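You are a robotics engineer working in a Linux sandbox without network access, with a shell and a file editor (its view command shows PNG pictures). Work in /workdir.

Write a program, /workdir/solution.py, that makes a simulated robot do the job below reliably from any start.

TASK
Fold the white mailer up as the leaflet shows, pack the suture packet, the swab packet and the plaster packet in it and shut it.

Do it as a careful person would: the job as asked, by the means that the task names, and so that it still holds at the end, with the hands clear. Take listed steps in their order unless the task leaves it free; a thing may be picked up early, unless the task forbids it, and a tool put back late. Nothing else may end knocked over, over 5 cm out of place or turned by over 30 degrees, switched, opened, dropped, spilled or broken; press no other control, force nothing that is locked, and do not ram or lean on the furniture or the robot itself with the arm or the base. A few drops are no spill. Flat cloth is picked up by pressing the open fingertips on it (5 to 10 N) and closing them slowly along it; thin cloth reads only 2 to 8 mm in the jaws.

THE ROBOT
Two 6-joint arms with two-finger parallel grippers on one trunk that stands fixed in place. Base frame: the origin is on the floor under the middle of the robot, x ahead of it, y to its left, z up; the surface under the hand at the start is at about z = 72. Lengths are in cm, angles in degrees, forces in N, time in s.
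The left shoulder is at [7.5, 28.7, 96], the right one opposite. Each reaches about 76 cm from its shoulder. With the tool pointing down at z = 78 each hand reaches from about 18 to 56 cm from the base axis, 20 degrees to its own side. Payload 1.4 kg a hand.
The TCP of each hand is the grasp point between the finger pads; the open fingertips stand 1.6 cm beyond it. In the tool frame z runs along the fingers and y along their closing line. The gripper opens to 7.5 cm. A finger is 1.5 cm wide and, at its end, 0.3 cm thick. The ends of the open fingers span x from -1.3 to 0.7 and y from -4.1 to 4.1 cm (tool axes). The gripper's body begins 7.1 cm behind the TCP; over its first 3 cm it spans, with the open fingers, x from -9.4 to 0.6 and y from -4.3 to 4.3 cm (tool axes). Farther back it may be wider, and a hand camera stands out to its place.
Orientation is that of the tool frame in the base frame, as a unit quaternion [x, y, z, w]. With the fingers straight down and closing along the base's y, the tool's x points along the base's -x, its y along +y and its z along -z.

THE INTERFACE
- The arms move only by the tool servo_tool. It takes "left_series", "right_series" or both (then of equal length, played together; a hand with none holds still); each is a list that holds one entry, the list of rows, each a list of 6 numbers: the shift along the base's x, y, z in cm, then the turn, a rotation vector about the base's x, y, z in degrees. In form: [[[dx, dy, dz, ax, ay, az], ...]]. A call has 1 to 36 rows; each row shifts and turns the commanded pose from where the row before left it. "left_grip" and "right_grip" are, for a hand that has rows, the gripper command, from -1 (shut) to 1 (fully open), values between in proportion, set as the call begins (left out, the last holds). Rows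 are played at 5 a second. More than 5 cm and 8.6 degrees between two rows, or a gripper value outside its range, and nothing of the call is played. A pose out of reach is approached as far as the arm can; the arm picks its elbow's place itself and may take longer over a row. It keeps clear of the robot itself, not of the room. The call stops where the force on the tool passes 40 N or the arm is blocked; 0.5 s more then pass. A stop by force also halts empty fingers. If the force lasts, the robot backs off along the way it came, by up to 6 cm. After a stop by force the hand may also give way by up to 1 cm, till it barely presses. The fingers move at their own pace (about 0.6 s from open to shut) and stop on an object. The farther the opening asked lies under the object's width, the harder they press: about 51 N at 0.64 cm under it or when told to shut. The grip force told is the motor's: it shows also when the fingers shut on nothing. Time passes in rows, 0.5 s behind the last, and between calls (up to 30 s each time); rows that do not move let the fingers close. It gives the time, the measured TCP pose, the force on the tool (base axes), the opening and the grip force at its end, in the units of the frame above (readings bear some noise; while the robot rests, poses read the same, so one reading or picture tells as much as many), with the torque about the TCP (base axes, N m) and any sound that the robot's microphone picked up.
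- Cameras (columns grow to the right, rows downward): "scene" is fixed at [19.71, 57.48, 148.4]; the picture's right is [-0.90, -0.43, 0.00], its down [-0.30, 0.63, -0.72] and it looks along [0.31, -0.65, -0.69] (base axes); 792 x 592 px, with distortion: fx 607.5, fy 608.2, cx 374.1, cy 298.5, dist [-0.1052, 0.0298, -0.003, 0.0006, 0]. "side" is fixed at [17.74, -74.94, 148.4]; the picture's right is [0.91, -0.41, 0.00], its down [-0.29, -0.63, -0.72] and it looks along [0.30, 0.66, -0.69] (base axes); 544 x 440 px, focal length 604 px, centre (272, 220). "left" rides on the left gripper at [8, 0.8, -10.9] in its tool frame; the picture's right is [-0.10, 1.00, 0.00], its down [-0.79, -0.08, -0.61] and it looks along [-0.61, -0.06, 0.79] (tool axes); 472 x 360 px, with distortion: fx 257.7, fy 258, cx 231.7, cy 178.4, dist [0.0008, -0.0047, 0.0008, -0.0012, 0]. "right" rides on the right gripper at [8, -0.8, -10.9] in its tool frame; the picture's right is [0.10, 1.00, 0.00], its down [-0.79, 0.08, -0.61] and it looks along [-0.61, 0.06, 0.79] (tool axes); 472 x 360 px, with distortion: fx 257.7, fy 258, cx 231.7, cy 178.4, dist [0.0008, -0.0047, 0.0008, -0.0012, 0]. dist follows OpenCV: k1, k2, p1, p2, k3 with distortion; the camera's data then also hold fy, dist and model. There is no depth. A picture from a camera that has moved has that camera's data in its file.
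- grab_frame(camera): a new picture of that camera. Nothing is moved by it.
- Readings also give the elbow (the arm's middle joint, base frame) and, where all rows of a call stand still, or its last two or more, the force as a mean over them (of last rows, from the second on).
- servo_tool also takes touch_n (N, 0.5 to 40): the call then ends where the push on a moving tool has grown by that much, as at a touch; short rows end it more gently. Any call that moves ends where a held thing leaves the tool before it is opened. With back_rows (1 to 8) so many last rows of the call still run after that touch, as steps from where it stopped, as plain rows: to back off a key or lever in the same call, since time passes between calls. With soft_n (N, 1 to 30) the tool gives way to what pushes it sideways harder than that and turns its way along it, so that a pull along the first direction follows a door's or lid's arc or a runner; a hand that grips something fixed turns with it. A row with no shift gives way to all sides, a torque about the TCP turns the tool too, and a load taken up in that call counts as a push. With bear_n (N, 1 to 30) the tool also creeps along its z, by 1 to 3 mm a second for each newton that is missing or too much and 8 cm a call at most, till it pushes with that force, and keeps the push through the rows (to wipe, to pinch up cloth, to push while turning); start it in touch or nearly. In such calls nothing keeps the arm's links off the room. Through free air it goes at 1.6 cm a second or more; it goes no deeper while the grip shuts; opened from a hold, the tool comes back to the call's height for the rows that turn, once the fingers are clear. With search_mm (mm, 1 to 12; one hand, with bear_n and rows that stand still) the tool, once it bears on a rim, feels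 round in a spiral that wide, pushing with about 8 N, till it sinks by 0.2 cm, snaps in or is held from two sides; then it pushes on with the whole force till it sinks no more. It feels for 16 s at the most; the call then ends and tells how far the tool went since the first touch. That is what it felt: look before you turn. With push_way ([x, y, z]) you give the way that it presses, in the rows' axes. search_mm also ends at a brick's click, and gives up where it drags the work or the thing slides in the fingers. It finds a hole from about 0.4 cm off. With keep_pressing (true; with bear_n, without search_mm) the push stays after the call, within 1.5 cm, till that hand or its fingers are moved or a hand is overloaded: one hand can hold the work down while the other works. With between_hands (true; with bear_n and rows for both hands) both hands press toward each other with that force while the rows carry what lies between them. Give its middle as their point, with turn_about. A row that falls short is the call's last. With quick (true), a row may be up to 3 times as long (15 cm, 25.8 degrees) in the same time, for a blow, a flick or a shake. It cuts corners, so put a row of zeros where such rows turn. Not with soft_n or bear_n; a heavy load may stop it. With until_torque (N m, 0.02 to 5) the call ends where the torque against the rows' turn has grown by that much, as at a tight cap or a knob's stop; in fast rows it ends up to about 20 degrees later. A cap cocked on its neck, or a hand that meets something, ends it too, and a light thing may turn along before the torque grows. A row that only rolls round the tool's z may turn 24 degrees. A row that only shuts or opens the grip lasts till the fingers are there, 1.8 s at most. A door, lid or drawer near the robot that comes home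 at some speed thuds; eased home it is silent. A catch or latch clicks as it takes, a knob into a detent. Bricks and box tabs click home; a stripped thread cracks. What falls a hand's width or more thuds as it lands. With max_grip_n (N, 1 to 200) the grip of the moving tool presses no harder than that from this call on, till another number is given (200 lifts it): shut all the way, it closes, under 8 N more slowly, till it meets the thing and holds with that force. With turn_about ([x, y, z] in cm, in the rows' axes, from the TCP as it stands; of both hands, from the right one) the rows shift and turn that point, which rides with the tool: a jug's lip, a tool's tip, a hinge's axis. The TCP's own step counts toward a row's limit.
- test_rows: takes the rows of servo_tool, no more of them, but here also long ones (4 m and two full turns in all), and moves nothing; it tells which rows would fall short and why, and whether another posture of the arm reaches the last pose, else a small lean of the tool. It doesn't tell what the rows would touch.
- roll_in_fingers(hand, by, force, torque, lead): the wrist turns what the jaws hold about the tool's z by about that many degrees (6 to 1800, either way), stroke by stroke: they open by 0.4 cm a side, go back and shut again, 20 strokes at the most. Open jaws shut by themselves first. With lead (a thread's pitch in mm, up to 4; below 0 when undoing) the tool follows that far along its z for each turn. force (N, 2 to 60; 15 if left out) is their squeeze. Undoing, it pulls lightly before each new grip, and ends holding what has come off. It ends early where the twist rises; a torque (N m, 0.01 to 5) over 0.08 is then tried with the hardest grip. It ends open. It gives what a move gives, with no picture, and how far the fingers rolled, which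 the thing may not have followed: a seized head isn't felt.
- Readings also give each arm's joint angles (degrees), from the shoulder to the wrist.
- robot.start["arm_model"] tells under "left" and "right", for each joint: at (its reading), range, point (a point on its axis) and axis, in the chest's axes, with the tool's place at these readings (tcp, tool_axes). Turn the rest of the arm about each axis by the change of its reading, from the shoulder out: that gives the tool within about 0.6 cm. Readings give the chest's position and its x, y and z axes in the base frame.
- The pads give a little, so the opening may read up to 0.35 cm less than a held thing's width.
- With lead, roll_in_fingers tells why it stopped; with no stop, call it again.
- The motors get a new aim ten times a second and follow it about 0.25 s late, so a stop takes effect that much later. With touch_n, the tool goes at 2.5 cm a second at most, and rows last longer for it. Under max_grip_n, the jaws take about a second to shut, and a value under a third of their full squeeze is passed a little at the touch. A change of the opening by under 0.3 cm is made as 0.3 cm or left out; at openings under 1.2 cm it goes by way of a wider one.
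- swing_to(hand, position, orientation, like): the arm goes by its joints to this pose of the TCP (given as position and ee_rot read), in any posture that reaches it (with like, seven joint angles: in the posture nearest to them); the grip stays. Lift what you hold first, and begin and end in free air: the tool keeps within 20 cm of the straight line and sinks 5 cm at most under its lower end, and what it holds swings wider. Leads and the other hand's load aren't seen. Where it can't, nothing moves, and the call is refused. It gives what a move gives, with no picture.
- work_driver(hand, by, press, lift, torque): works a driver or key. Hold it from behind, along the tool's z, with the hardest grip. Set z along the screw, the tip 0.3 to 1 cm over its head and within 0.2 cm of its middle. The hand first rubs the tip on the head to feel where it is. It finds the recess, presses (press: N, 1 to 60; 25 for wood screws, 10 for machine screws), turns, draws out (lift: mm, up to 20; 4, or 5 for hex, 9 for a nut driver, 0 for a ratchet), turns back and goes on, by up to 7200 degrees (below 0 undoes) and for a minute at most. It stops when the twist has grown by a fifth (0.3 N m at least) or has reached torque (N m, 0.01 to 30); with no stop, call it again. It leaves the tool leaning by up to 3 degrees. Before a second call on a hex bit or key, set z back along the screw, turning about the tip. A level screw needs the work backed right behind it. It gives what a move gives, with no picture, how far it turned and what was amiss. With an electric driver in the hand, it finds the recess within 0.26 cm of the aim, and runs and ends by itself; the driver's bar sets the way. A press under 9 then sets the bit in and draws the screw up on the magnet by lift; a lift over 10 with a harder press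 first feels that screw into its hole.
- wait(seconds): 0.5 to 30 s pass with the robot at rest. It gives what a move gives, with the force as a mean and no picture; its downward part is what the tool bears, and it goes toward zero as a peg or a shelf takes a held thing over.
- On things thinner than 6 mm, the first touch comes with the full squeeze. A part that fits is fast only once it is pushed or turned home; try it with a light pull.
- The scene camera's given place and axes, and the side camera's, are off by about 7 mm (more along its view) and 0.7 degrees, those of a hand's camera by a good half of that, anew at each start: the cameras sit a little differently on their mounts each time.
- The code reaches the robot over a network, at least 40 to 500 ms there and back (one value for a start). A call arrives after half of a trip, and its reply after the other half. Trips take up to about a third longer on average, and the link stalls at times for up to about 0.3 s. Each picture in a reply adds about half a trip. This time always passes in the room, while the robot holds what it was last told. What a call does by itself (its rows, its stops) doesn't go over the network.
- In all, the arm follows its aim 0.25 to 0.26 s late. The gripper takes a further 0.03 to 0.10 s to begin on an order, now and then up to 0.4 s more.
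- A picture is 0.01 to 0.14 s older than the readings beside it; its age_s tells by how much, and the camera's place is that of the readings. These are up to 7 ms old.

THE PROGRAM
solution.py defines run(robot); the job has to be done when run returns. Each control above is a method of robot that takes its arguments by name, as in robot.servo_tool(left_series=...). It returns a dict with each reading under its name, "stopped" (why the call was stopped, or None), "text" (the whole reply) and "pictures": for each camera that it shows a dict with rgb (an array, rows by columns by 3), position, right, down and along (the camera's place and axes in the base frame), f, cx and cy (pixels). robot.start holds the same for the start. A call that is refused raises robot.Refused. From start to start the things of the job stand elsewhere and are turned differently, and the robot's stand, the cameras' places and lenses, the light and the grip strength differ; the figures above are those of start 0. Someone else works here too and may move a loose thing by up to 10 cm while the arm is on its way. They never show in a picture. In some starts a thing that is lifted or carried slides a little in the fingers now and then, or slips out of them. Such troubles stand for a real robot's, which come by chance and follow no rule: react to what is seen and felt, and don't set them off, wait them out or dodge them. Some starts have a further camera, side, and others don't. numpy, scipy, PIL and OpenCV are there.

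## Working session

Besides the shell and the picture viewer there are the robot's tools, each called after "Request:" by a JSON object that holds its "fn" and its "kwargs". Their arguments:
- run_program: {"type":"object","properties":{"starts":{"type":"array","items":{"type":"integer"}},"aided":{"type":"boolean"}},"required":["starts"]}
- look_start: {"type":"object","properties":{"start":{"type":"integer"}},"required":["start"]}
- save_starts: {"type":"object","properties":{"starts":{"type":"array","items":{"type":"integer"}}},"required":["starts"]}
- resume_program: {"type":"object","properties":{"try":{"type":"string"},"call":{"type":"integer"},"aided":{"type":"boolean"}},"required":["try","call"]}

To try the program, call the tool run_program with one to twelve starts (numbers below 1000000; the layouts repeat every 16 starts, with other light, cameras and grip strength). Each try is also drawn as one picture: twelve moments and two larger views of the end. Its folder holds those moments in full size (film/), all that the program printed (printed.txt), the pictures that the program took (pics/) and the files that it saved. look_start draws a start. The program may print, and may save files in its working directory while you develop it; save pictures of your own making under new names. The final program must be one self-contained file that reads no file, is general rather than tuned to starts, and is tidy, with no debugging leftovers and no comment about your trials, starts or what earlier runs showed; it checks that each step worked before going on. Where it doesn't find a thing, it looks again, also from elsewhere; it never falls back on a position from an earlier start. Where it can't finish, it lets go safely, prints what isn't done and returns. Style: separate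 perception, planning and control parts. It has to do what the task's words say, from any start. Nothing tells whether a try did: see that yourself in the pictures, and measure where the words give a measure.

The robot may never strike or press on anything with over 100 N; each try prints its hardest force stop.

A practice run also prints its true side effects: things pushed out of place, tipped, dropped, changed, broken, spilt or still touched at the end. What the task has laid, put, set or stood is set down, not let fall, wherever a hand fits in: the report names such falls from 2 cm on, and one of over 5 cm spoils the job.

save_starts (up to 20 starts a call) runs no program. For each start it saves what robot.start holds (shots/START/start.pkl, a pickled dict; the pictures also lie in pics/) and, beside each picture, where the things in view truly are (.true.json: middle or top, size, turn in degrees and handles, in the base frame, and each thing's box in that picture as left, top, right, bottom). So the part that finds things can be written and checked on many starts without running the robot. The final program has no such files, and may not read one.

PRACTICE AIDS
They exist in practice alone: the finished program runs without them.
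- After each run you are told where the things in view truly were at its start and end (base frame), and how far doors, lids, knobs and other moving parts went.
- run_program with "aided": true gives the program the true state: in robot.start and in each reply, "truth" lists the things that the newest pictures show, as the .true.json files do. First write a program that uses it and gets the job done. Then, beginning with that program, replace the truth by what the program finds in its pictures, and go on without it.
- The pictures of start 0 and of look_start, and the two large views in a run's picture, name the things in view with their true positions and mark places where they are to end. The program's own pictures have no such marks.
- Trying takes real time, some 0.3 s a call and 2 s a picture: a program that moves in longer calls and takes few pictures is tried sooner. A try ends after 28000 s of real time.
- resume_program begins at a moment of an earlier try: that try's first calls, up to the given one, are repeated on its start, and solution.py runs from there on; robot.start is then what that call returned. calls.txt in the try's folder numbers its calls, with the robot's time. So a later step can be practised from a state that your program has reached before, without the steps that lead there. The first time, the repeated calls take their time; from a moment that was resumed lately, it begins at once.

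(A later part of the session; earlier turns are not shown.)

```bash
cd /workdir && cat src/60_moves*
```

```text
# ======================================================================================
# Control: the moves of the hands on the mailer and the packets
# ======================================================================================

SIDE_WALL_U = -1.5      # where the fingers work on a side wall, clear of the standing lid
LID_V = -1.5            # ... and on the lid
ROLLING = 3.2           # the opening of fingers that roll a side wall over


class Moves:
    def __init__(self, robot):
        self.crew = Crew(robot)
        self.mailer, self.pins = None, {}

    def place(self, side):
        return Place(self.mailer, side)

    def pinch_fold(self, pinch, now):
        """Rolls up a flap that is folded by `now`, without pulling on the rest of the blank."""
        crew, side, root = self.crew, pinch.side, pinch.root(now)
        hand, dip = crew.hands[side], 4 if now < 5 else -1

        def pressing(share, opening, force=24, pace=STEADY, dip=0):
            return pinch.waypoint(self.mailer, root, share, opening, force, pace, dip)

        first = pressing(0, OPEN, 0, SLOW, dip)
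        crew.swing(raised(first, 8), openings={side: OPEN})
        crew.approach(raised(first, 1.5))
        crew.follow(first, replace(first, push=24 * DOWN))
        root[:2] = self.place(side).local(hand.point(first.at))[:2]
        crew.follow(pressing(0, OPEN - 0.6, pace=0.1, dip=dip), openings={side: 0},
                    max_grip_n=pinch.bite if now < 5 else 9, rest=3)
        if now < 20:
            crew.follow(pressing(0.5, hand.opening - 0.3), pressing(1, hand.opening - 0.8, 16))
        else:
            for share in (0.17, 0.33, 0.5, 0.67, 0.83, 1, 1, 1, 1, 1):
                narrower = max(hand.opening - 0.9, 0)
                crew.follow(pressing(share, max(hand.opening - 0.5, 0), 24 - 8 * share), openings={side: narrower}, max_grip_n=12)
        for share, force in ((0.9, 5), (0.7, 2), (0.4, 0)):
            wider = min(hand.opening + 2, OPEN)
            crew.follow(pressing(share, wider, force, 2), openings={side: wider}, max_grip_n=200)
            root += 0.3 * pinch.inward
        crew.follow(raised(pressing(0.2, OPEN, 0), 1.5), raised(pressing(0.1, OPEN, 0, 2), 9), openings={side: OPEN})
        self.stand_by(side)

    def stand_by(self, *sides):
        mailer = facing_robot(self.mailer, 8)
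        self.crew.swing(*(standby(Place(mailer, side)) for side in sides), openings=dict.fromkeys(sides, OPEN))

    def pin(self, side, point, turn, force=20, opening=0):
        """Holds the mailer down with the fingertips."""
        crew, at = self.crew, self.place(side)
        goal = at(point, turn, SLOW, at=lowest(turn))
        crew.swing(raised(goal, 12), openings={side: opening})
        crew.approach(replace(raised(goal, 1.5), pace=STEADY))
        crew.follow(goal, replace(goal, push=force * DOWN))
        self.pins[side] = point, turn, goal.at, force

    def unpin(self, side):
        _, turn, corner, _ = self.pins.pop(side)
        at = self.place(side)
        goal = at(at.local(self.crew.hands[side].point(corner)), turn, SLOW, at=corner)
        self.crew.follow(goal, raised(goal, 1.5), replace(raised(goal, 12), pace=FAST))
        self.stand_by(side)

    @contextmanager
    def holding(self, side, let_go):
        """While one hand holds, the other works. After trouble, that one backs off before the first lets go."""
        try:
            yield
        except Trouble:
            self.back_off(-side)
            raise
        finally:
            let_go(side)

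    def pinned(self, side, *how):
        self.pin(side, *how)
        return self.holding(side, self.unpin)

    def push_along(self, there, back):
        side = there[0].side
        self.crew.swing(there[0], openings={side: 0})
        self.crew.follow(*there, rest=4)
        self.crew.follow(*back)
        self.stand_by(side)

    def drag(self, side, shift):
        """Presses the fingertips on the middle of the flat blank and draws it along the table."""
        turn = posture(145)
        self.pin(side, MIDDLE, rotation([0, 0, -side * self.mailer.yaw]) @ turn, 10, OPEN)
        first = Waypoint(side, self.crew.hands[side].point(lowest(turn)), self.crew.hands[side].pose()[1],
                         9 * DOWN + 3 * unit(shift), lowest(turn), 0.8)
        last = replace(first, point=first.point + shift)
        self.mailer = self.mailer.moved_to(*self.mailer.pose + 0.8 * shift)
        self.crew.follow(first, last, replace(last, push=3 * DOWN))
        self.unpin(side)

    def look_from(self, *poses):
        """The views of the hands' cameras from these poses."""
        views = []
        for goal in poses:
            self.crew.swing(goal, openings={goal.side: OPEN})
            views.append(self.crew.look(goal.side))
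        return views

    def come_over_ears(self, side):
        at = self.place(side)
        self.crew.swing(at((-4, 19, 16), posture(180, 10, -30)), at((-2, 14, 11), EDGES_DOWN), openings={side: OPEN})

    def press_ears(self, side, force=14):
        """Presses the edges of the open fingers on both ears. Gives a move that draws the walls to some folds by them."""
        crew, at, hand = self.crew, self.place(side), self.crew.hands[side]
        first, opening = on_ears(at, (90, 90), 0)
        crew.approach(replace(raised(first, 1.2), pace=STEADY), openings={side: opening}, max_grip_n=200)
        crew.follow(first, replace(first, push=0.7 * force * DOWN))
        higher = np.clip(hand.point(EDGE)[2] - first.point[2], -0.5, 0.5)

        def draw(walls, share=1.0):
            goal, width = on_ears(at, walls, share)
            crew.follow(replace(raised(goal, higher), push=force * DOWN), openings={side: width}, max_grip_n=15)

        return draw

    def lift_off_ears(self, side):
        at, hand = self.place(side), self.crew.hands[side]
        goal = at(at.local(hand.point(EDGE)), EDGES_DOWN, SLOW, at=EDGE)
        self.crew.follow(goal, replace(raised(goal, max(TABLE_Z + 9 - goal.point[2], 0)), pace=0.7))

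    def let_go_of_ears(self, side):
        at = self.place(side)
        self.lift_off_ears(side)
        self.crew.follow(at((-2, 14, 11), EDGES_DOWN, 2))
        self.crew.swing(at((-4, 19, 16), posture(180, 10, -30)))
        self.stand_by(side)

    def lift_side_wall(self, side):
        """Takes the inner wall by its faces and lifts it, which raises the outer wall."""
        crew, at = self.crew, self.place(side)
        outer, top, inner = (part(side, name) for name in ("outer wall", "wall top", "inner wall"))
        now, bent = self.mailer.folds[outer], self.mailer.bend(side)

        def at_wall(rise, bend, lever, gap=0.0, opening=0.0, pace=STEADY):
            turn = posture(180, 28, max(rise + bend, 35) - 90)
            point = at.behind(inner, (SIDE_WALL_U, 16.3 + lever), gap, {outer: rise, top: 0, inner: bend})
            return at(np.maximum(point, [-np.inf, -np.inf, 0.7]), turn, pace, at=fingertip(turn, -1, opening))

        bend = max(bent, 35 - now)
        first = at_wall(now, bent, 8.5, 1.5, 3.2)
        crew.swing(raised(first, 6), openings={side: 3.2})
        crew.approach(raised(first, 1.5))
        crew.follow(first, at_wall(now, bent, 5.2, 1.2, 3.2), at_wall(now, bend, 4.5, 0, 3.2), at_wall(now, bend, 2.5, 0, 3.2))
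        crew.follow(at_wall(now + 12, bend, 2.5, opening=0.3), openings={side: 0}, max_grip_n=12, rest=3)
        if crew.hands[side].opening < 0.1:
            raise Trouble("the inner wall is not between the fingers")
        most = np.clip(105 - bent, 50, 72)
        crew.follow(*(at_wall(rise, min(np.interp(rise, (15, most), (bend, max(bent, 20))), 112 - rise), 2.5, opening=0.3)
                      for rise in steps(min(now + 20, most), most, 10)))
        crew.follow(at_wall(40, max(bent, 15), 3.5, 0.5, 4), openings={side: 4}, max_grip_n=200)
        crew.follow(at_wall(40, max(bent, 15), 9, 1.5, 4, 2))
        self.stand_by(side)

    def astride(self, side, v, z, force=0, pace=0.7):
        """Waypoint of fingers on both sides of a side wall."""
        return self.place(side)((SIDE_WALL_U, v, z), posture(180, 28), pace, force * DOWN)

    def on_outer_wall(self, side, v, z, lean, inward=0, down=0, pace=0.5):
        """Waypoint of the lower one of two leaning fingers; the upper one reaches over the wall's top."""
        turn = posture(180, 28, -lean)
        return self.place(side)((SIDE_WALL_U, v, z), turn, pace, (0, -inward, -down), fingertip(turn, -1, ROLLING))

    def roll_side_wall(self, side):
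        """Pushes the outer wall upright and begins to roll the inner wall over the ears."""
        crew, at, outer = self.crew, self.place(side), part(side, "outer wall")
        now, leaning = self.mailer.folds[outer], posture(180, 28, -58)
        name, v, finger = (outer, 14.5, -1) if self.mailer.bend(side) > 80 else (part(side, "inner wall"), 18.5, 1)
        up = [at(at.behind(name, (SIDE_WALL_U, v), 0.1, {outer: rise}), leaning, at=fingertip(leaning, finger, ROLLING))
              for rise in steps(now, max(now, 80), 15)]
        outside = replace(up[0], point=up[0].point + at.axes @ [0, 2.5, 0.5], pace=2)
        crew.swing(backed(outside, 5), openings={side: ROLLING})
        crew.approach(outside)
        crew.follow(*up, self.on_outer_wall(side, 9.4, 5.2, 58, 2), rest=2, max_grip_n=200)

    def press_ridge(self, side):
        """The upper finger presses right on the wall's narrow top, so that its crease gives and not only the inner wall's."""
        crew, on_ridge = self.crew, self.on_outer_wall(side, 9.6, 3.6, 58, 0, 12)
        crew.follow(self.on_outer_wall(side, 9.6, 4.5, 58, 0, 4), on_ridge)
        _, v, z = self.place(side).local(crew.hands[side].point(on_ridge.at))
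        crew.follow(self.on_outer_wall(side, v, z - 0.2, 58, 1, 22), self.on_outer_wall(side, v, z - 0.4, 58, 1, 29, 0.1), rest=2)
        crew.follow(self.on_outer_wall(side, 9.5, 3.4, 55, 0, 6, 2), self.on_outer_wall(side, 9.6, 3, 25, 0, 2, STEADY))

    def stroke_side_wall(self, side, squeeze):
        """Squeezes the two layers of a side wall together and slides down them, which draws the tabs into their slots."""
        crew = self.crew
        crew.follow(self.astride(side, 8.7, 2.2), openings={side: 2}, max_grip_n=200)
        crew.follow(self.astride(side, 9, 2.2), openings={side: 0}, max_grip_n=squeeze, rest=6)
        crew.follow(self.astride(side, 9, 1.3, 20, 0.15), rest=2)
        crew.follow(self.astride(side, 9, 1.4))

    def seat_side_wall(self, side):
        """Works on a rolled side wall till both its tabs have clicked home."""
        crew, home = self.crew, self.crew.clicks + 2
        for attempt in range(3):
            if attempt:
                crew.follow(self.astride(side, 8.4, 2.2), openings={side: ROLLING}, max_grip_n=200)
                crew.follow(self.on_outer_wall(side, 9.7, 3.4, 25, pace=STEADY), self.on_outer_wall(side, 9.7, 4.6, 58, pace=STEADY))
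            self.press_ridge(side)
            crew.follow(self.astride(side, 8.2, 2))
            for squeeze in (11, 15):
                if crew.clicks < home:
                    self.stroke_side_wall(side, squeeze)
            if crew.clicks >= home:
                break
        for opening, v in ((3.5, 8.7), (5.5, 8.5), (OPEN, 8.5)):
            crew.follow(self.astride(side, v, 2.8), openings={side: opening}, max_grip_n=200)
        crew.follow(self.astride(side, 8.5, 7), self.astride(side, 9, 11), self.astride(side, 14, 14, pace=FAST))

    def slide(self, way, arrived):
        """Takes the standing front wall between the fingers and slides the mailer along by it."""
        crew, first, last = self.crew, way[0], way[-1]
        crew.swing(raised(first, 8), openings={first.side: 5})
        crew.approach(replace(backed(first, 4), pace=2), first)
        if not 0.1 < crew.grip(first.side, 0, 25) < 1:
            raise Trouble("the front wall is not between the fingers")
        self.mailer = arrived
        crew.follow(*(raised(goal, 0.2) for goal in way), last)
        crew.grip(first.side, 5, rest=2)
        crew.follow(backed(last, 4), replace(raised(last, 8), pace=FAST))

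    def check_hold(self, side, packet):
        if abs(self.crew.hands[side].opening - packet.width) > 0.8:
            raise Trouble(f"the {packet.name} is not in the fingers")

    def take_packet(self, packet, grasp):
        crew = self.crew
        crew.approach(replace(backed(grasp, 3), pace=2))
        crew.follow(grasp)
        crew.grip(grasp.side, 0, 10)
        self.check_hold(grasp.side, packet)
        crew.follow(raised(grasp, 4))
        self.check_hold(grasp.side, packet)

    def set_down(self, packet, goal):
        crew = self.crew
        crew.approach(replace(raised(goal, 4), pace=2))
        self.check_hold(goal.side, packet)
        crew.follow(goal)
        crew.grip(goal.side, OPEN, 10, rest=2)
        crew.follow(raised(goal, 3), replace(backed(goal, 9), pace=2))

    def rake(self, side, packet):
        """Draws a packet that is too far off toward the hand's shoulder."""
        x, y, _ = [packet.x, packet.y, 0] - self.crew.hands[side].arm.points[0]
        at, turn = Place(Mailer(packet.x, packet.y, np.degrees(np.arctan2(y, x))), side), posture(180, 44)
        far = max(at.local(corner)[0] for corner in packet.corners())
        behind, near = at((far + 2, 0, 0.8), turn), at((far - 9, 0, 0.8), turn)
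        self.crew.swing(backed(raised(behind, 4), 8), raised(behind, 4), openings={side: 3})
        self.crew.follow(behind, near, raised(near, 8))
        x, y, _ = at((-9, 0, 0), turn).point
        return replace(packet, x=x, y=y)

    def put_in(self, side, packet, pitch):
        """Lays the packet that a hand holds into the box, at its level."""
        crew, at, turn = self.crew, self.place(side), posture(90, max(pitch, -5), 17)
        above = at((-1, 0.5, 11), turn, 2, at=PADS)
        crew.swing(at((-3, 27, 11), turn, at=PADS))
        self.check_hold(side, packet)
        crew.approach(above)
        self.check_hold(side, packet)
        crew.follow(at((1.5 - 0.2 * packet.level, 0.5, 1.9 + packet.level), turn, at=PADS))
        crew.grip(side, packet.width + 0.8, 10, rest=2)
        crew.follow(replace(above, pace=STEADY))

    def look_inside(self, side):
        crew, at, turn = self.crew, self.place(side), posture(90, 13, 15)
        crew.follow(at((-1.5, 0.5, 12), turn, 2, at=PADS), openings={side: 5.5}, max_grip_n=200)
        view = crew.look(side)
        crew.follow(at((-3, 16, 14), turn, FAST, at=PADS))
        return view

    def on_tuck_flap(self, side, fold, lid=None, gap=0.0, v=2, push=(0, 0, 0), pace=STEADY):
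        """Waypoint of fingers that hold the tuck flap from above, if it and the lid were folded so."""
        at, folds = self.place(side), self.mailer.folds
        lid = folds[LID] if lid is None else lid
        point = at.behind(TUCK, (23.3 + gap, v), -CARD / 2, {TUCK: fold, LID: lid})
        return at(point, posture(90, 15, folds[BACK] + lid + fold - 90), pace, push)

    def hold_lid(self, side):
        """Comes to the tuck flap from the side, edge on, and grips it."""
        crew, now = self.crew, self.mailer.folds[TUCK]
        crew.swing(self.place(side)((0, 19, 22), posture(90, 15)), self.on_tuck_flap(side, now, gap=2, v=15), openings={side: 5})
        crew.approach(self.on_tuck_flap(side, now, gap=2, v=11.5))
        crew.follow(self.on_tuck_flap(side, now, gap=2, v=4, pace=1.5), self.on_tuck_flap(side, now))
        if crew.grip(side, 0, 40) < 0.1:
            raise Trouble("the tuck flap is not between the fingers")
        crew.follow(self.on_tuck_flap(side, now, push=8 * DOWN))

    def let_go_of_lid(self, side, fold, lid=None):
        crew = self.crew
        crew.follow(self.on_tuck_flap(side, fold, lid))
        crew.grip(side, 4.5, rest=2)
        crew.follow(self.on_tuck_flap(side, fold, lid, 2.5, 3), self.on_tuck_flap(side, fold, lid, 2.5, 16, pace=2))
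        crew.swing(self.place(side)((-2, 19, 21), posture(90, 15)))
        self.stand_by(side)

    def bend_tuck_flap(self, side):
        """With the tuck flap in the fingers: folds it, then eases the lid's stiff crease by leaning the lid forward."""
        now, lid = self.mailer.folds["tuck flap"], self.mailer.folds["lid"]
        self.crew.follow(*(self.on_tuck_flap(side, fold, np.interp(fold, (40, 120), (lid, -28)), push=np.interp(fold, (30, 60), (8, 2)) * DOWN)
                           for fold in [*steps(now, 120, 10), 90, 65]))
        self.crew.follow(*(self.on_tuck_flap(side, 58 - 0.6 * fold, max(fold, lid), push=(-onward, 0, -4))
                           for fold, onward in ((0, 0), (10, 3), (20, 3), (30, 2), (38, 1))))
        self.let_go_of_lid(side, 56, max(16, lid))

    def pin_side_wall(self, side, force=16):
        """Holds the box down with one fingertip on top of a side wall; the other one finds the wall's outer face."""
        crew, at, turn = self.crew, self.place(side), posture(180, 28, -50)
        goal = at((1, 8.7, HEIGHT + CARD), turn, SLOW, at=fingertip(turn, 1, 1.2))
        crew.swing(replace(goal, point=goal.point + at.axes @ [0, 6, 5]), openings={side: 1.2})
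        crew.approach(replace(goal, point=goal.point + at.axes @ [0, 1.2, 0.5], pace=STEADY))
        crew.follow(goal, replace(goal, push=(at.axes @ [0, -1, -force])))

    def let_go_of_side_wall(self, side):
        at, hand = self.place(side), self.crew.hands[side]
        goal = Waypoint(side, hand.point(), hand.pose()[1], np.zeros(3), TIP, SLOW)
        self.crew.follow(goal, *(replace(goal, point=goal.point + at.axes @ shift, pace=pace)
                                 for shift, pace in (([0, 0.8, 0.1], SLOW), ([0, 2.5, 0.6], STEADY), ([0, 7, 5], FAST))),
                         openings={side: 2})
        self.stand_by(side)

    def on_lid(self, side, lid, lean, opening, gap=0.0, force=3):
        """Waypoint of the rear finger on the lid, if that leant by `lid` from the upright."""
        at, turn = self.place(side), posture(90, 15, lean)
        point = at.behind("lid", (17.5, LID_V), gap, {"lid": lid + 90 - self.mailer.folds["back wall"]})
        return at(point, turn, 0.6, force * DOWN, fingertip(turn, -1, opening))

    def lower_lid(self, side, radius=9.55):
        """One finger keeps the tuck flap bent just enough to pass the front wall while the other brings the lid down."""
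        crew, at, hand = self.crew, self.place(side), self.crew.hands[side]
        back = self.mailer.folds["back wall"] - 90
        now, bent = back + self.mailer.folds["lid"], self.mailer.folds["tuck flap"]
        hinge = at.behind("lid", (11.72, LID_V), -CARD / 2, {})

        def polar(which):
            u, _, z = at.local(hand.point(fingertip(hand.pose()[1], which, hand.opening) * [1, side, 1])) - hinge
            return np.hypot(u, z), np.degrees(np.arctan2(-u, z))

        turn, widest = posture(90, 15), 5.8
        over = [at(at.behind("tuck flap", (26.4, LID_V), 0, {"tuck flap": fold, "lid": now - back + 0.15 * (fold - bent)}),
                   turn, 0.6, rotation([0, -30, 0]) @ [0, 0, -2], fingertip(turn, 1, widest)) for fold in steps(bent, 108, 12)]
        first = replace(over[0], push=np.zeros(3))
        crew.swing(replace(first, point=first.point + at.axes @ [0, 12, 2.5]), openings={side: widest})
        crew.approach(replace(raised(first, 2), pace=2))
        crew.follow(first, *over[1:])
        inward, onward = 2.3, 1.5
        for angles in ((52, 60, 68, 75, 81, 85, 85), (75, 70, 70, 81, 85, 85)):
            for angle in angles:
                turn, about_hinge = posture(90, 15, np.clip(angle - 66, 0, 14)), rotation([0, -angle, 0])
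                opening = max(hand.opening - 0.4, 4.4)
                crew.follow(at(hinge + about_hinge @ [0, 0, radius], turn, 0.7, about_hinge @ [-onward, 0, -inward],
                               fingertip(turn, 1, opening)), openings={side: opening})
                distance, reached = polar(1)
                inward = np.clip(inward + 1.2 * (distance - radius) - 0.15, -1, 4.5)
                onward = np.clip(onward + 0.3 * (angle - reached), 0, 7)
            if polar(-1)[1] > 61:
                break
            radius, inward, onward = radius - 0.5, inward + 0.5, 1.5
        else:
            raise Trouble("the lid does not come down")
        crew.follow(self.on_lid(side, 71, 14, 5.4, force=6), openings={side: 5.4})
        crew.follow(self.on_lid(side, 74, 3, 6, force=6), self.on_lid(side, 78, 0, 7, force=6), openings={side: 7})

    def press_lid_home(self, side):
        shut = self.on_lid(side, 90, 0, 7)
        self.crew.follow(shut, replace(shut, push=12 * DOWN), rest=3)
        self.crew.follow(shut, self.on_lid(side, 90, 0, 7, 2, 0), replace(self.on_lid(side, 90, 0, 7, 10, 0), pace=2))
        self.stand_by(side)

    def back_off(self, *sides):
        """Lets go of whatever these hands hold or press, and takes them up and out of the way."""
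        for side in sides:
            hand = self.crew.hands[side]
            hand.forget_plan()
            here = Waypoint(side, hand.point(), hand.pose()[1], np.zeros(3), TIP, STEADY)
            clear = backed(here, 4)
            clear = replace(raised(clear, max(TABLE_Z + 14 - clear.point[2], 0)), pace=2)
            opening = min(hand.opening + 2.5, OPEN)
            for goal in (here, backed(here, 4), clear) if here.point[2] < TABLE_Z + 16 else ():
                with suppress(Trouble):
                    self.crew.follow(goal, openings={side: opening}, max_grip_n=200)
        for side in sorted(sides, key=lambda side: -side * self.crew.hands[side].point()[1]):
            with suppress(Trouble):
                self.stand_by(side)
```

```bash
cd /workdir && cat src/70_job*
```

```text
# ======================================================================================
# The job
# ======================================================================================

SIDE_PIN = (0, 18, CARD), posture(90, 38), 22, OPEN     # on a side wall that still lies flat
FLOOR_PIN = (-1, 3.6, CARD), posture(90, 30, 8), 15


class Job(Moves):
    def __init__(self, robot):
        super().__init__(robot)
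        self.station = None     # the pose (x, y, yaw) in which the mailer is worked on
        self.bare = None        # the cells of the table's map on which a packet may be put
        self.packets = {packet.name: packet for packet in PACKETS}      # those outside the box
        self.stirred = {}       # creases that were worked on since the last survey, and their likely folds

    def fold(self, name):
        return self.mailer.folds[name]

    def do(self):
        self.achieve("finding the blank", lambda: self.station is not None, self.get_bearings)
        for side in SIDES:
            self.work("creasing an inner wall", lambda: self.mailer.bend(side) > 15, self.crease_inner_wall, side, tries=5)
        self.work("raising the front wall", lambda: self.fold(FRONT) > 72, self.raise_front_wall)
        self.work("raising the back wall", lambda: self.fold(BACK) > 70, self.raise_back_wall, tries=5)
        self.station[0] = max(self.station[0], LEAST_X)
        for side in SIDES:
            self.work("folding the ears in", lambda: not self.open_ears(side), self.fold_ears, side)
        for side in (RIGHT, LEFT):
            self.work("locking a side wall", lambda: self.mailer.is_locked(side), self.lock_side_wall, side, tries=5)
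        for name in list(self.packets):
            self.work(f"packing the {name}", lambda: name not in self.packets, self.pack, name, tries=6)
        self.work("shutting the lid", self.is_shut, self.shut)

    def achieve(self, what, done, step, *arguments, tries=4):
        """Repeats a step till its result is seen."""
        for _ in range(tries):
            if done():
                return
            try:
                step(*arguments)
            except Trouble as trouble:
                print(f"{what}: {trouble}")
                self.recover()
        if not done():
            raise GiveUp(what)

    def work(self, what, done, step, *arguments, tries=4):
        """The same for a step that needs the mailer at the work place."""
        def in_place():
            self.achieve("laying the mailer straight", self.is_in_place, self.put_in_place, tries=12)
            step(*arguments)

        self.achieve(what, done, in_place, tries=tries)

    def recover(self):
        if self.station is not None:
            self.back_off(*SIDES)
            try:
                self.survey(*SIDES)
            except Trouble as trouble:
                raise GiveUp("finding the mailer again") from trouble

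    # ---- Looking

    def get_bearings(self):
        """Finds the blank, calibrates the arms and cameras on it, and chooses the work place."""
        crew = self.crew
        crew.swing(*map(parked, SIDES), openings=dict.fromkeys(SIDES, OPEN))
        blank = self.search_blank()
        views = [self.look_from(*calibration_looks(blank, side), parked(side)) for side in SIDES]
        self.mailer = calibrate_arms([crew.hands[side].arm for side in SIDES], views, blank)
        if self.mailer is None:
            raise Trouble("the hands' cameras disagree about the blank")
        for name in crew.fixed_cameras:
            view = crew.look(name)
            aim_roughly(view, self.mailer, 3.2)
            if fit_edges([view], self.mailer, (8, 5, 3, 3), camera=(1, 1)).support.sum() > 100:
                crew.fixed_poses[name] = view.position, view.axes
        views = self.look_over_table()
        self.bare = bare_table(views, self.mailer) | cells_under([packet.corners() for packet in self.known_packets()], 3)
        edge = max(table_edge(view, self.mailer) for view in views)
        self.bare &= MAP_X > edge + 1
        self.station = np.array([np.clip(edge + HALF_DEPTH + 1, 36, 43), 0, 0])
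        self.stand_by(*SIDES)
        self.survey(*SIDES)

    def search_blank(self):
        fits = [find_blank(self.crew.look(name)) for name in self.crew.fixed_cameras]
        if max(fit.support.sum() for fit in fits) < 120:
            fits += [find_blank(view) for side in SIDES for view in self.look_from(*table_looks(side))]
        best = max(fits, key=lambda fit: fit.support.sum())
        if best.support.sum() < 60:
            raise Trouble("the blank is not in sight")
        return best.mailer

    def look_over_table(self):
        """Notes where the packets are that can be seen from afar; gives the hands' views."""
        views = [view for side in SIDES for view in self.look_from(*table_looks(side))]
        fixed = [self.crew.look(name) for name in self.crew.fixed_poses]
        for name, packet in self.packets.items():
            found, _ = min((find_packet(view, packet) for view in views + fixed), key=lambda match: match[1])
            self.packets[name] = found or replace(packet, x=np.nan)
        return views

    def survey(self, *sides):
        """Measures the mailer's place and folds with the cameras of these hands, which stand by."""
        views = [self.crew.look(side) for side in sides]
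        fit = track_mailer(views, self.mailer, self.stirred)
        if fit.share < 0.62 and len(sides) > 1:
            views += self.look_from(*(second_look(facing_robot(self.mailer), side) for side in sides))
            self.stand_by(*sides)
            fit = track_mailer(views, self.mailer, self.stirred)
        if fit.share < 0.5:
            raise Trouble("the mailer is not seen clearly")
        self.mailer, self.stirred = fit.mailer, {}

    # ---- The packets

    def known_packets(self):
        return [packet for packet in self.packets.values() if not np.isnan(packet.x)]

    def reach_for(self, name):
        """Brings a hand over a packet, till its camera shows the packet where it was expected. Gives the grasp."""
        for _ in range(6):
            if np.isnan(self.packets[name].x):
                self.look_over_table()
            packet = self.packets[name]
            if np.isnan(packet.x):
                raise Trouble(f"the {name} is not in sight")
            side = LEFT if packet.y > 0 else RIGHT
            arm = self.crew.hands[side].arm
            grasp = packet_grasp(arm, side, packet)
            if grasp is None:
                self.packets[name] = self.rake(side, packet)
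                continue
            found, misfit = find_packet(*self.look_from(backed(grasp[0], 9)), packet)
            self.packets[name] = found or replace(packet, x=np.nan)
            if found and np.hypot(found.x - packet.x, found.y - packet.y) < (1.5 if misfit < 0.3 else 0.7):
                if abs(wrapped(found.yaw - packet.yaw, 180)) < 12:
                    return moved_along(grasp[0], packet, found), grasp[1]
        raise Trouble(f"the {name} can't be reached")

    @contextmanager
    def carrying(self, name):
        """Holds a packet; if the way fails with the packet still in the fingers, it is put back."""
        grasp, pitch = self.reach_for(name)
        packet = self.packets[name]
        try:
            self.take_packet(packet, grasp)
            yield grasp, pitch
        except Trouble:
            if abs(self.crew.hands[grasp.side].opening - packet.width) < 0.8:
                self.crew.swing(raised(grasp, 9))
                self.set_down(packet, grasp)
            raise

    def move_aside(self, name, needed):
        with self.carrying(name) as (grasp, pitch):
            side, packet = grasp.side, self.packets[name]
            others = [other for other in self.known_packets() if other.name != name]
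            spot = packet_spot(self.crew.hands[side].arm, side, packet, pitch, needed, others, self.bare)
            self.set_down(packet, laid_down(side, spot, pitch))
            self.packets[name] = spot
        self.crew.swing(parked(side))

    def pack(self, name):
        side, level = LEFT, CARD + PACKET_HEIGHT * (len(PACKETS) - len(self.packets))
        try:
            with self.carrying(name) as (grasp, pitch):
                side = grasp.side
                self.crew.follow(replace(raised(grasp, 9), pace=2))
                self.put_in(side, replace(self.packets[name], level=level), pitch)
        except Trouble as trouble:
            print(f"packing the {name}: {trouble}")
            self.recover()
        if shows_inside(self.look_inside(side), self.mailer, replace(self.packets[name], level=level)):
            del self.packets[name]
        self.stand_by(*SIDES)
        self.survey(*SIDES)

    # ---- The work place

    def is_in_place(self):
        off = self.mailer.pose - self.station
        return self.fold(FRONT) > 55 and -1 < off[0] < 1.6 and abs(off[1]) < 2.5 and abs(wrapped(off[2])) < 5

    def put_in_place(self):
        """One step toward the work place: the way is cleared, the front wall raised, and the mailer slid by that."""
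        needed = needed_room(self.mailer, self.station)
        in_the_way = [name for name in self.packets if self.is_in_the_way(name, needed)]
        for name in in_the_way:
            self.achieve(f"moving the {name} aside", lambda: not self.is_in_the_way(name, needed), self.move_aside, name, needed)
        if not in_the_way:
            arms = {side: hand.arm for side, hand in self.crew.hands.items()}
            if self.fold(FRONT) > 55:
                way, arrived = slide_by_front_wall(arms, self.mailer, self.station)
                self.make_room_for(way[0].side)
                self.slide(way, arrived)
            elif pinch := front_wall_pinch(arms, self.mailer):
                self.make_room_for(pinch.side)
                self.stirred[FRONT] = 23 if self.fold(FRONT) < 15 else 80
                self.pinch_fold(pinch, self.fold(FRONT))
            else:
                side = LEFT if self.mailer.y > 0 else RIGHT
                self.make_room_for(side)
                self.drag(side, np.r_[[self.station[0] - 4, 8 * side] - facing_robot(self.mailer).pose[:2], 0])
        self.stand_by(*SIDES)
        self.survey(*SIDES)

    def make_room_for(self, side):
        self.crew.swing(parked(-side))

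    def is_in_the_way(self, name, needed):
        packet = self.packets[name]
        return np.isnan(packet.x) or lies_in(packet, needed)

    # ---- Folding

    def crease_inner_wall(self, side):
        """While the wall lies flat: bends it up a little, so that a finger gets under it later."""
        self.stirred[part(side, "inner wall")] = 22
        self.pinch_fold(Pinch(side, (0, 16.3), 180, 1, 6.2, pitch=(5, 10), most_inset=0.6, bite=12), self.mailer.bend(side))
        self.survey(side)

    def push(self, side, way, name, likely):
        self.stirred[name] = likely
        self.push_along(*way(self.place(side)))
        self.survey(side)

    def raise_front_wall(self):
        with self.pinned(RIGHT, *SIDE_PIN):
            self.push(LEFT, front_wall_way, FRONT, 80)

    def raise_back_wall(self):
        with self.pinned(RIGHT, *SIDE_PIN):
            if self.fold(BACK) < 8:
                self.stirred[BACK] = 15
                self.pinch_fold(Pinch(LEFT, (HALF_DEPTH, 10.8), 90, 1, 6.0, tilt=42), self.fold(BACK))
                self.survey(LEFT)
            if self.fold(BACK) >= 8:
                self.push(LEFT, back_wall_way, BACK, 78)
        self.survey(*SIDES)

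    def open_ears(self, side):
        return [name for name in ("front ear", "back ear") if self.fold(part(side, name)) < 66]

    def fold_ears(self, side):
        with self.pinned(-side, *(FLOOR_PIN if self.mailer.is_locked(-side) else SIDE_PIN)):
            for name in self.open_ears(side):
                self.push(side, front_ear_way if name == "front ear" else back_ear_way, part(side, name), 78)
        self.survey(*SIDES)

    def draw_walls_square(self, side):
        """Draws the front and back walls up by a side's ears. Lifts the fingers again if they have slipped too far."""
        draw, aims = self.press_ears(side), np.full(2, 90.0)
        ears = [part(side, "front ear"), part(side, "back ear")]
        for share in (0.33, 0.67):
            draw(aims, share)
        for _ in range(4):
            draw(aims)
            self.stirred.update({FRONT: 87, BACK: 87, **dict.fromkeys(ears, 82)})
            self.survey(-side)
            short = 89 - np.array([self.fold(FRONT), self.fold(BACK)])
            if np.abs(short).max() < 2.2:
                return True
            if short.max() > 10 or self.crew.hands[side].opening < 2.2:
                break
            aims += np.clip(short, -4, 7)
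        self.lift_off_ears(side)
        self.stirred.update(dict.fromkeys([FRONT, BACK, *ears], 76))
        self.survey(-side)
        return False

    @contextmanager
    def walls_square(self, side):
        self.come_over_ears(side)
        with self.holding(side, self.let_go_of_ears):
            if not any(self.draw_walls_square(side) for _ in range(3)):
                raise Trouble("the walls don't come square")
            yield

    def lock_side_wall(self, side):
        outer, top, inner = (part(side, name) for name in ("outer wall", "wall top", "inner wall"))
        for other in SIDES:
            if self.fold(part(other, "outer wall")) < 20:
                self.work("folding the ears in", lambda: not self.open_ears(other), self.fold_ears, other)
        with self.pinned(-side, *FLOOR_PIN) if self.mailer.is_locked(-side) else self.walls_square(-side):
            if self.fold(outer) < 20:
                self.stirred.update({outer: 32, inner: self.fold(inner)})
                self.lift_side_wall(side)
                self.survey(side)
            if self.fold(outer) >= 15:
                self.stirred.update({outer: 90, top: 90, inner: 90})
                self.roll_side_wall(side)
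                self.mailer = self.mailer.with_folds({outer: 51, top: 42, inner: 66})   # unless it locks
                self.seat_side_wall(side)
                self.stand_by(side)
        self.stirred.update({FRONT: 84, BACK: 84})
        self.survey(*SIDES)

    # ---- Shutting

    def is_shut(self):
        return self.fold(BACK) + self.fold(LID) > 174 and self.fold(TUCK) > 75

    def fold_wing(self, side):
        self.hold_lid(-side)
        self.stirred.update({LID: self.fold(LID), part(side, "lid wing"): 94})
        with self.holding(-side, lambda holder: self.let_go_of_lid(holder, self.fold(TUCK))):
            self.push_along(*wing_way(self.place(side)))
        self.survey(*SIDES)

    def fold_tuck_flap(self):
        self.pin_side_wall(RIGHT)
        with self.holding(RIGHT, self.let_go_of_side_wall):
            self.hold_lid(LEFT)
            self.stirred.update({LID: 15, TUCK: 54})
            self.bend_tuck_flap(LEFT)
        self.survey(*SIDES)

    def shut(self):
        for side in SIDES:
            self.work("folding a wing in", lambda: self.fold(part(side, "lid wing")) > 86, self.fold_wing, side)
        self.work("folding the tuck flap", lambda: self.fold(TUCK) > 40, self.fold_tuck_flap)
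        self.pin_side_wall(RIGHT)
        self.stirred.update({LID: 91, TUCK: 90})
        with self.holding(RIGHT, self.let_go_of_side_wall):
            self.lower_lid(LEFT)
        self.press_lid_home(LEFT)
        self.survey(*SIDES)


def run(robot):
    job = Job(robot)
    try:
        job.do()
        print("The mailer is folded, packed and shut.")
    except GiveUp as step:
        print(f"Not done: {step}, and what comes after it.")
    with suppress(Trouble):
        job.crew.swing(*map(parked, SIDES), openings=dict.fromkeys(SIDES, OPEN))
```

```bash
cd /workdir && cat src/00_head.py src/10_model.py src/50_ctl.py
```

```text
"""Folds the white mailer up, packs the three packets in it and shuts it.

Lengths are in cm, angles in degrees, forces in N. The mailer's own frame has its origin on the
table under the middle of its floor, u toward the lid, v to the left of that and z up.
"""
import re
from contextlib import contextmanager, suppress
from dataclasses import dataclass, field, replace
from functools import partial
from itertools import product, takewhile

import cv2
import numpy as np
from scipy.ndimage import map_coordinates
from scipy.optimize import least_squares
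from scipy.spatial.transform import Rotation

TABLE_Z = 72.0
SIDES = LEFT, RIGHT = 1, -1
SIDE_NAME = {LEFT: "left", RIGHT: "right"}


class Trouble(Exception):
    """A step did not go as planned."""


class GiveUp(Exception):
    """A step has failed too often."""


# ======================================================================================
# Geometry
# ======================================================================================

def unit(vector):
    vector = np.asarray(vector, float)
    return vector / np.linalg.norm(vector, axis=-1, keepdims=True)


def cross_matrix(a):
    return np.array([[0, -a[2], a[1]], [a[2], 0, -a[0]], [-a[1], a[0], 0]])


def rotation(rotvec):
    """Matrix of a rotation vector in degrees."""
    return cv2.Rodrigues(np.radians(np.asarray(rotvec, float)))[0]


def rotvec_of(matrix):
    return np.degrees(Rotation.from_matrix(matrix).as_rotvec())


def about_z(angle):
    return rotation([0, 0, angle])


def cosd(angle):
    return np.cos(np.radians(angle))


def sind(angle):
    return np.sin(np.radians(angle))


def wrapped(angle, period=360):
    return (angle + period / 2) % period - period / 2


def steps(first, last, most):
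    """Evenly spaced values from first to last, no more than `most` apart."""
    return np.linspace(first, last, int(np.ceil(abs(last - first) / most)) + 1)


# ======================================================================================
# The mailer: panels joined by creases
# ======================================================================================

CARD = 0.3
HALF_DEPTH, HALF_WIDTH, HEIGHT = 5.4, 9.32, 6.32
FRONT, BACK, LID, TUCK = "front wall", "back wall", "lid", "tuck flap"


@dataclass
class Panel:
    parent: str
    crease: tuple       # a point (u, v) of the crease that joins it to its parent, on the flat blank
    axis: tuple         # direction (u, v) about which it folds up
    outline: list       # convex outline on the flat blank


def rectangle(u0, u1, v0, v1):
    return [(u0, v0), (u1, v0), (u1, v1), (u0, v1)]


def part(side, name):
    return f"{SIDE_NAME[side]} {name}"


def make_panels():
    tuck = [(22.2, 7.9), (25.9, 7.85), (26.9, 7.55), (27.6, 6.85), (27.9, 5.85)]
    ear = [(5.85, 9.0), (5.85, 13.7), (6.2, 14.1), (9.95, 14.1), (11.35, 11.7), (11.4, 9.0)]
    wing = [(11.9, 8.25), (12.6, 10.3), (14.2, 12.3), (16.4, 13.75), (19.6, 13.75), (21.45, 8.25)]
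    panels = {
        "floor": Panel("", (0, 0), (0, 0), rectangle(-5.4, 5.4, -9.32, 9.32)),
        "front wall": Panel("floor", (-5.4, 0), (0, 1), rectangle(-11.7, -5.4, -9.1, 9.1)),
        "back wall": Panel("floor", (5.4, 0), (0, -1), rectangle(5.4, 11.72, -9.1, 9.1)),
        "lid": Panel("back wall", (11.72, 0), (0, -1), rectangle(11.72, 22.2, -8.35, 8.35)),
        "tuck flap": Panel("lid", (22.2, 0), (0, -1), [(u, -v) for u, v in tuck] + tuck[::-1]),
    }
    for side in (LEFT, RIGHT):
        for name, parent, crease, outline in (
                ("front ear", "front wall", 9.0, [(-u, v) for u, v in ear]),
                ("back ear", "back wall", 9.0, ear),
                ("outer wall", "floor", 9.32, rectangle(-5.52, 5.52, 9.32, 15.64)),
                ("wall top", part(side, "outer wall"), 15.64, rectangle(-5.15, 5.15, 15.64, 16.3)),
                ("inner wall", part(side, "wall top"), 16.3,
                 [(-5.15, 16.3), (5.15, 16.3), (4.85, 22.5), (-4.85, 22.5)]),
                ("lid wing", "lid", 8.25, wing)):
            panels[part(side, name)] = Panel(parent, (0, side * crease), (side, 0),
                                             [(u, side * v) for u, v in outline])
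    for panel in panels.values():
        outline = np.array(panel.outline, float)
        turns_left = cv2.contourArea(np.float32(outline), oriented=True) > 0
        panel.outline = outline if turns_left else outline[::-1]
    return panels


PANELS = make_panels()
CREASES = [name for name in PANELS if name != "floor"]


@dataclass
class Mailer:
    """Where the mailer lies and how far each crease is folded."""
    x: float
    y: float
    yaw: float
    folds: dict = field(default_factory=lambda: dict.fromkeys(CREASES, 0.0))

    @property
    def origin(self):
        return np.array([self.x, self.y, TABLE_Z])

    @property
    def pose(self):
        return np.array([self.x, self.y, self.yaw])

    def moved_to(self, x, y, yaw):
        return replace(self, x=x, y=y, yaw=yaw)

    def bend(self, side):
        """How far a side's inner wall is turned against its outer wall."""
        return self.folds[part(side, "wall top")] + self.folds[part(side, "inner wall")]

    def is_locked(self, side):
        """A side wall that isn't locked springs back much farther than this."""
        return self.folds[part(side, "outer wall")] > 75

    def fixed_folds(self):
        """The folds that locked side walls hold square."""
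        names = ("front ear", "back ear", "outer wall", "wall top", "inner wall")
        return {part(side, name): 90.0 for side in SIDES if self.is_locked(side) for name in names}

    def with_folds(self, folds):
        return replace(self, folds={**self.folds, **folds})

    def panel_frames(self):
        """For each panel, the turn and shift that take it from the flat blank to where it is."""
        frames = {"floor": (about_z(self.yaw), self.origin)}
        for name in CREASES:
            panel = PANELS[name]
            turn = rotation(np.array([*panel.axis, 0]) * self.folds[name])
            pivot = np.array([*panel.crease, CARD / 2])
            parent_turn, parent_shift = frames[panel.parent]
            frames[name] = parent_turn @ turn, parent_turn @ (pivot - turn @ pivot) + parent_shift
        return frames

    def corners(self):
        """The corners of each panel, in the base frame."""
        return [np.c_[PANELS[name].outline, np.zeros(len(PANELS[name].outline))] @ turn.T + shift
                for name, (turn, shift) in self.panel_frames().items()]


PACKET_HEIGHT = 1.6


@dataclass
class Packet:
    name: str
    length: float
    width: float
    hue: float          # of its carton, in degrees
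    x: float = 0.0
    y: float = 0.0
    yaw: float = 0.0    # of its length
    level: float = 0.0  # of its underside, above the table

    def corners(self, margin=0.0):
        half = self.length / 2 + margin, self.width / 2 + margin
        return np.array([(u, v, self.level + z) for z in (0, PACKET_HEIGHT) for u, v in rectangle(
            -half[0], half[0], -half[1], half[1])]) @ about_z(self.yaw).T + [self.x, self.y, TABLE_Z]


PACKETS = (Packet("suture packet", 9.5, 4.8, 54), Packet("swab packet", 7.0, 5.4, 215),
           Packet("plaster packet", 8.5, 4.2, 357))


# ======================================================================================
# Control
# ======================================================================================

class Hand:
    """Turns waypoints into poses to command, feeding friction, sag and the wanted push forward."""

    def __init__(self, start, side):
        self.side, self.name = side, SIDE_NAME[side]
        self.arm = Arm(start, side)
        self.read(start)
        self.forget_plan()

    def read(self, reply):
        self.joints = np.array(reply[f"{self.name}_joint angles"])[JOINTS]
        self.read_pose = (np.array(reply[f"{self.name}_position"]),
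                          Rotation.from_quat(reply[f"{self.name}_ee_rot"]).as_matrix())
        self.opening = reply[f"{self.name}_opening"]
        self.squeeze = reply[f"{self.name}_grasp_force"]
        self.force = np.array(reply[f"{self.name}_wrist_force"])

    def forget_plan(self):
        """Starts afresh from the readings."""
        self.planned, self.moving, self.push, self.load = self.joints, np.zeros(6), np.zeros(3), np.zeros(6)
        self.command = self.read_pose

    def pose(self):
        return self.arm.true_pose(self.joints - FLEX * self.load, self.moving)

    def point(self, at=TIP):
        tcp, turn = self.pose()
        return tcp + turn @ at

    def command_for(self, q, at=TIP, push=np.zeros(3)):
        self.moving = np.clip(self.moving + 4 * (q - self.planned) / FRICTION_LAG, -1, 1)
        self.planned, self.push = q, push
        tcp, tool = self.arm.pose(q)
        self.load = self.arm.torques(q, tcp + tool @ at, push)
        aim = (q + (FRICTION_LAG + BACKLASH) * self.moving - SAG * self.arm.weight_torques(q)
               + (np.degrees(1 / STIFFNESS) + FLEX) * self.load)
        return self.arm.pose(np.clip(aim, self.arm.limits[0] + 0.5, self.arm.limits[1] - 0.5))

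    def joints_for(self, point, turn, at, *seeds):
        for near in seeds or [self.planned]:
            q = self.arm.readings_for(point, turn, near, at)
            if q is not None:
                return q
        self.forget_plan()
        raise Trouble(f"the {self.name} hand can't reach {np.round(point)}")

    def commands_through(self, waypoints):
        commands = []
        for goal in waypoints:
            tcp, turn = self.arm.true_pose(self.planned, 0)
            point, push = tcp + turn @ goal.at, self.push
            twist = rotvec_of(goal.turn @ turn.T)
            count = int(max(np.linalg.norm(goal.point - point) / goal.pace,
                            np.linalg.norm(twist) / min(7.5, 4 * goal.pace),
                            np.linalg.norm(goal.push - push) / 6)) + 1
            for share in np.arange(1, count + 1) / count:
                q = self.joints_for(point + share * (goal.point - point), rotation(twist * share) @ turn, goal.at)
                commands.append(self.command_for(q, goal.at, push + share * (goal.push - push)))
        return commands

    def commands_by_joints(self, goal):
        """The way to a waypoint along a straight line in the joints' angles."""
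        first, last = self.planned, self.joints_for(goal.point, goal.turn, goal.at, self.planned, self.arm.home)
        count = int((np.abs(last - first) / [4, 4, 5, 6, 6, 8]).max()) + 1
        way = [self.arm.clear_of_trunk(first + share * (last - first)) for share in np.arange(1, count) / count]
        return [self.command_for(q) for q in [*way, last]]

    def step_to(self, command):
        step = np.r_[command[0] - self.command[0], rotvec_of(command[1] @ self.command[1].T)]
        self.command = command
        return step

    def trim(self, gain=0.6):
        """In free air: makes up for the distance between the planned pose and the one read."""
        wanted, wanted_turn = self.arm.pose(self.planned + BACKLASH * self.moving)
        position, turn = self.arm.pose(self.joints)
        self.command = (self.command[0] + gain * (position - wanted),
                        rotation(gain * rotvec_of(turn @ wanted_turn.T)) @ self.command[1])


class Crew:
    """The two hands and the cameras."""

    def __init__(self, robot):
        self.robot = robot
        self.hands = {side: Hand(robot.start, side) for side in (LEFT, RIGHT)}
        self.fixed_cameras = [name for name in ("scene", "side") if name in robot.start["pictures"]]
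        self.fixed_poses = {}       # of these cameras, as measured
        self.clicks = 0

    def take(self, reply):
        """Notes a reply. Tells the row in which a call ended because something slipped from the fingers."""
        for hand in self.hands.values():
            hand.read(reply)
        self.clicks += str(reply.get("heard")).count("click")
        stopped = reply["stopped"] or ""
        slipped = re.search(r"row (\d+).*left the tool", stopped)
        if not slipped and (stopped or any("out of reach" in key for key in reply)):
            for hand in self.hands.values():
                hand.forget_plan()
            raise Trouble(stopped or "a hand fell short of its pose")
        return int(slipped[1]) if slipped else None

    def play(self, commands, openings=None, rest=1, **options):
        """Plays commands ({side: poses}) together, with the grippers set to `openings` ({side: cm})."""
        openings = openings or {}
        hands = [self.hands[side] for side in {*commands, *openings}]
        own = [commands.get(hand.side) or [hand.command] for hand in hands]
        queue = [[poses[min(index, len(poses) - 1)] for poses in own] for index in range(max(map(len, own)) + rest)]
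        for side, opening in openings.items():
            options[f"{SIDE_NAME[side]}_grip"] = float(np.clip(2 * opening / OPEN - 1, -1, 1))
        while queue:
            rows, taken = [], []
            while queue and len(rows) < 30:
                step = np.array([hand.step_to(pose) for hand, pose in zip(hands, queue[0])])
                parts = int((np.linalg.norm(step.reshape(-1, 2, 3), axis=2) / [4.9, 8.5]).max()) + 1
                rows += [step / parts] * parts
                taken += [None] * (parts - 1) + [queue.pop(0)]
            series = {f"{hand.name}_series": [np.array(rows)[:, index].tolist()] for index, hand in enumerate(hands)}
            try:
                reply = self.robot.servo_tool(**series, **options)
            except self.robot.Refused as refusal:
                raise Trouble(str(refusal)) from refusal
            slipped_in = self.take(reply)
            if slipped_in:
                queue[:0] = filter(None, taken[slipped_in - 1:])
                resting = {side: [hand.command] for side, hand in self.hands.items() if hand not in hands}
                for hand in self.hands.values():    # a stop takes both hands' commands back to where they are
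                    hand.command = hand.read_pose
                if resting:
                    self.play(resting, rest=0)

    def follow(self, *waypoints, openings=None, **options):
        """Leads each hand through its own waypoints, both at once."""
        sides = {goal.side for goal in waypoints}
        self.play({side: self.hands[side].commands_through([goal for goal in waypoints if goal.side == side])
                   for side in sides}, openings, **options)

    def approach(self, *waypoints, **options):
        """Follows waypoints through free air and trims what is left over at the last."""
        self.follow(*waypoints, **options)
        for side in {goal.side for goal in waypoints}:
            self.hands[side].trim()

    def swing(self, *waypoints, openings=None):
        """Takes each hand through its waypoints by the joints, in free air."""
        commands = {}
        for goal in waypoints:
            commands.setdefault(goal.side, []).extend(self.hands[goal.side].commands_by_joints(goal))
        self.play(commands, openings, rest=2)
        for side in commands:
            self.hands[side].trim(0.4)

    def grip(self, side, opening, force=200, rest=4):
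        self.play({}, {side: opening}, rest=rest, max_grip_n=force)
        return self.hands[side].opening

    def wait(self, seconds):
        self.take(self.robot.wait(seconds=seconds))

    def look(self, camera):
        """A view from a fixed camera (by name) or from a hand's (by side)."""
        name = SIDE_NAME.get(camera, camera)
        view = View(self.robot.grab_frame(camera=name)["pictures"][name])
        if camera in self.hands:
            hand = self.hands[camera]
            view.read_pose, view.joints, view.moving = hand.read_pose, hand.joints, hand.moving
            view.hide(hand_shapes(hand.opening) @ hand.read_pose[1].T + hand.read_pose[0])
            view.position, view.axes = hand.arm.true_camera(view)
        elif camera in self.fixed_poses:
            view.position, view.axes = self.fixed_poses[camera]
        return view
```

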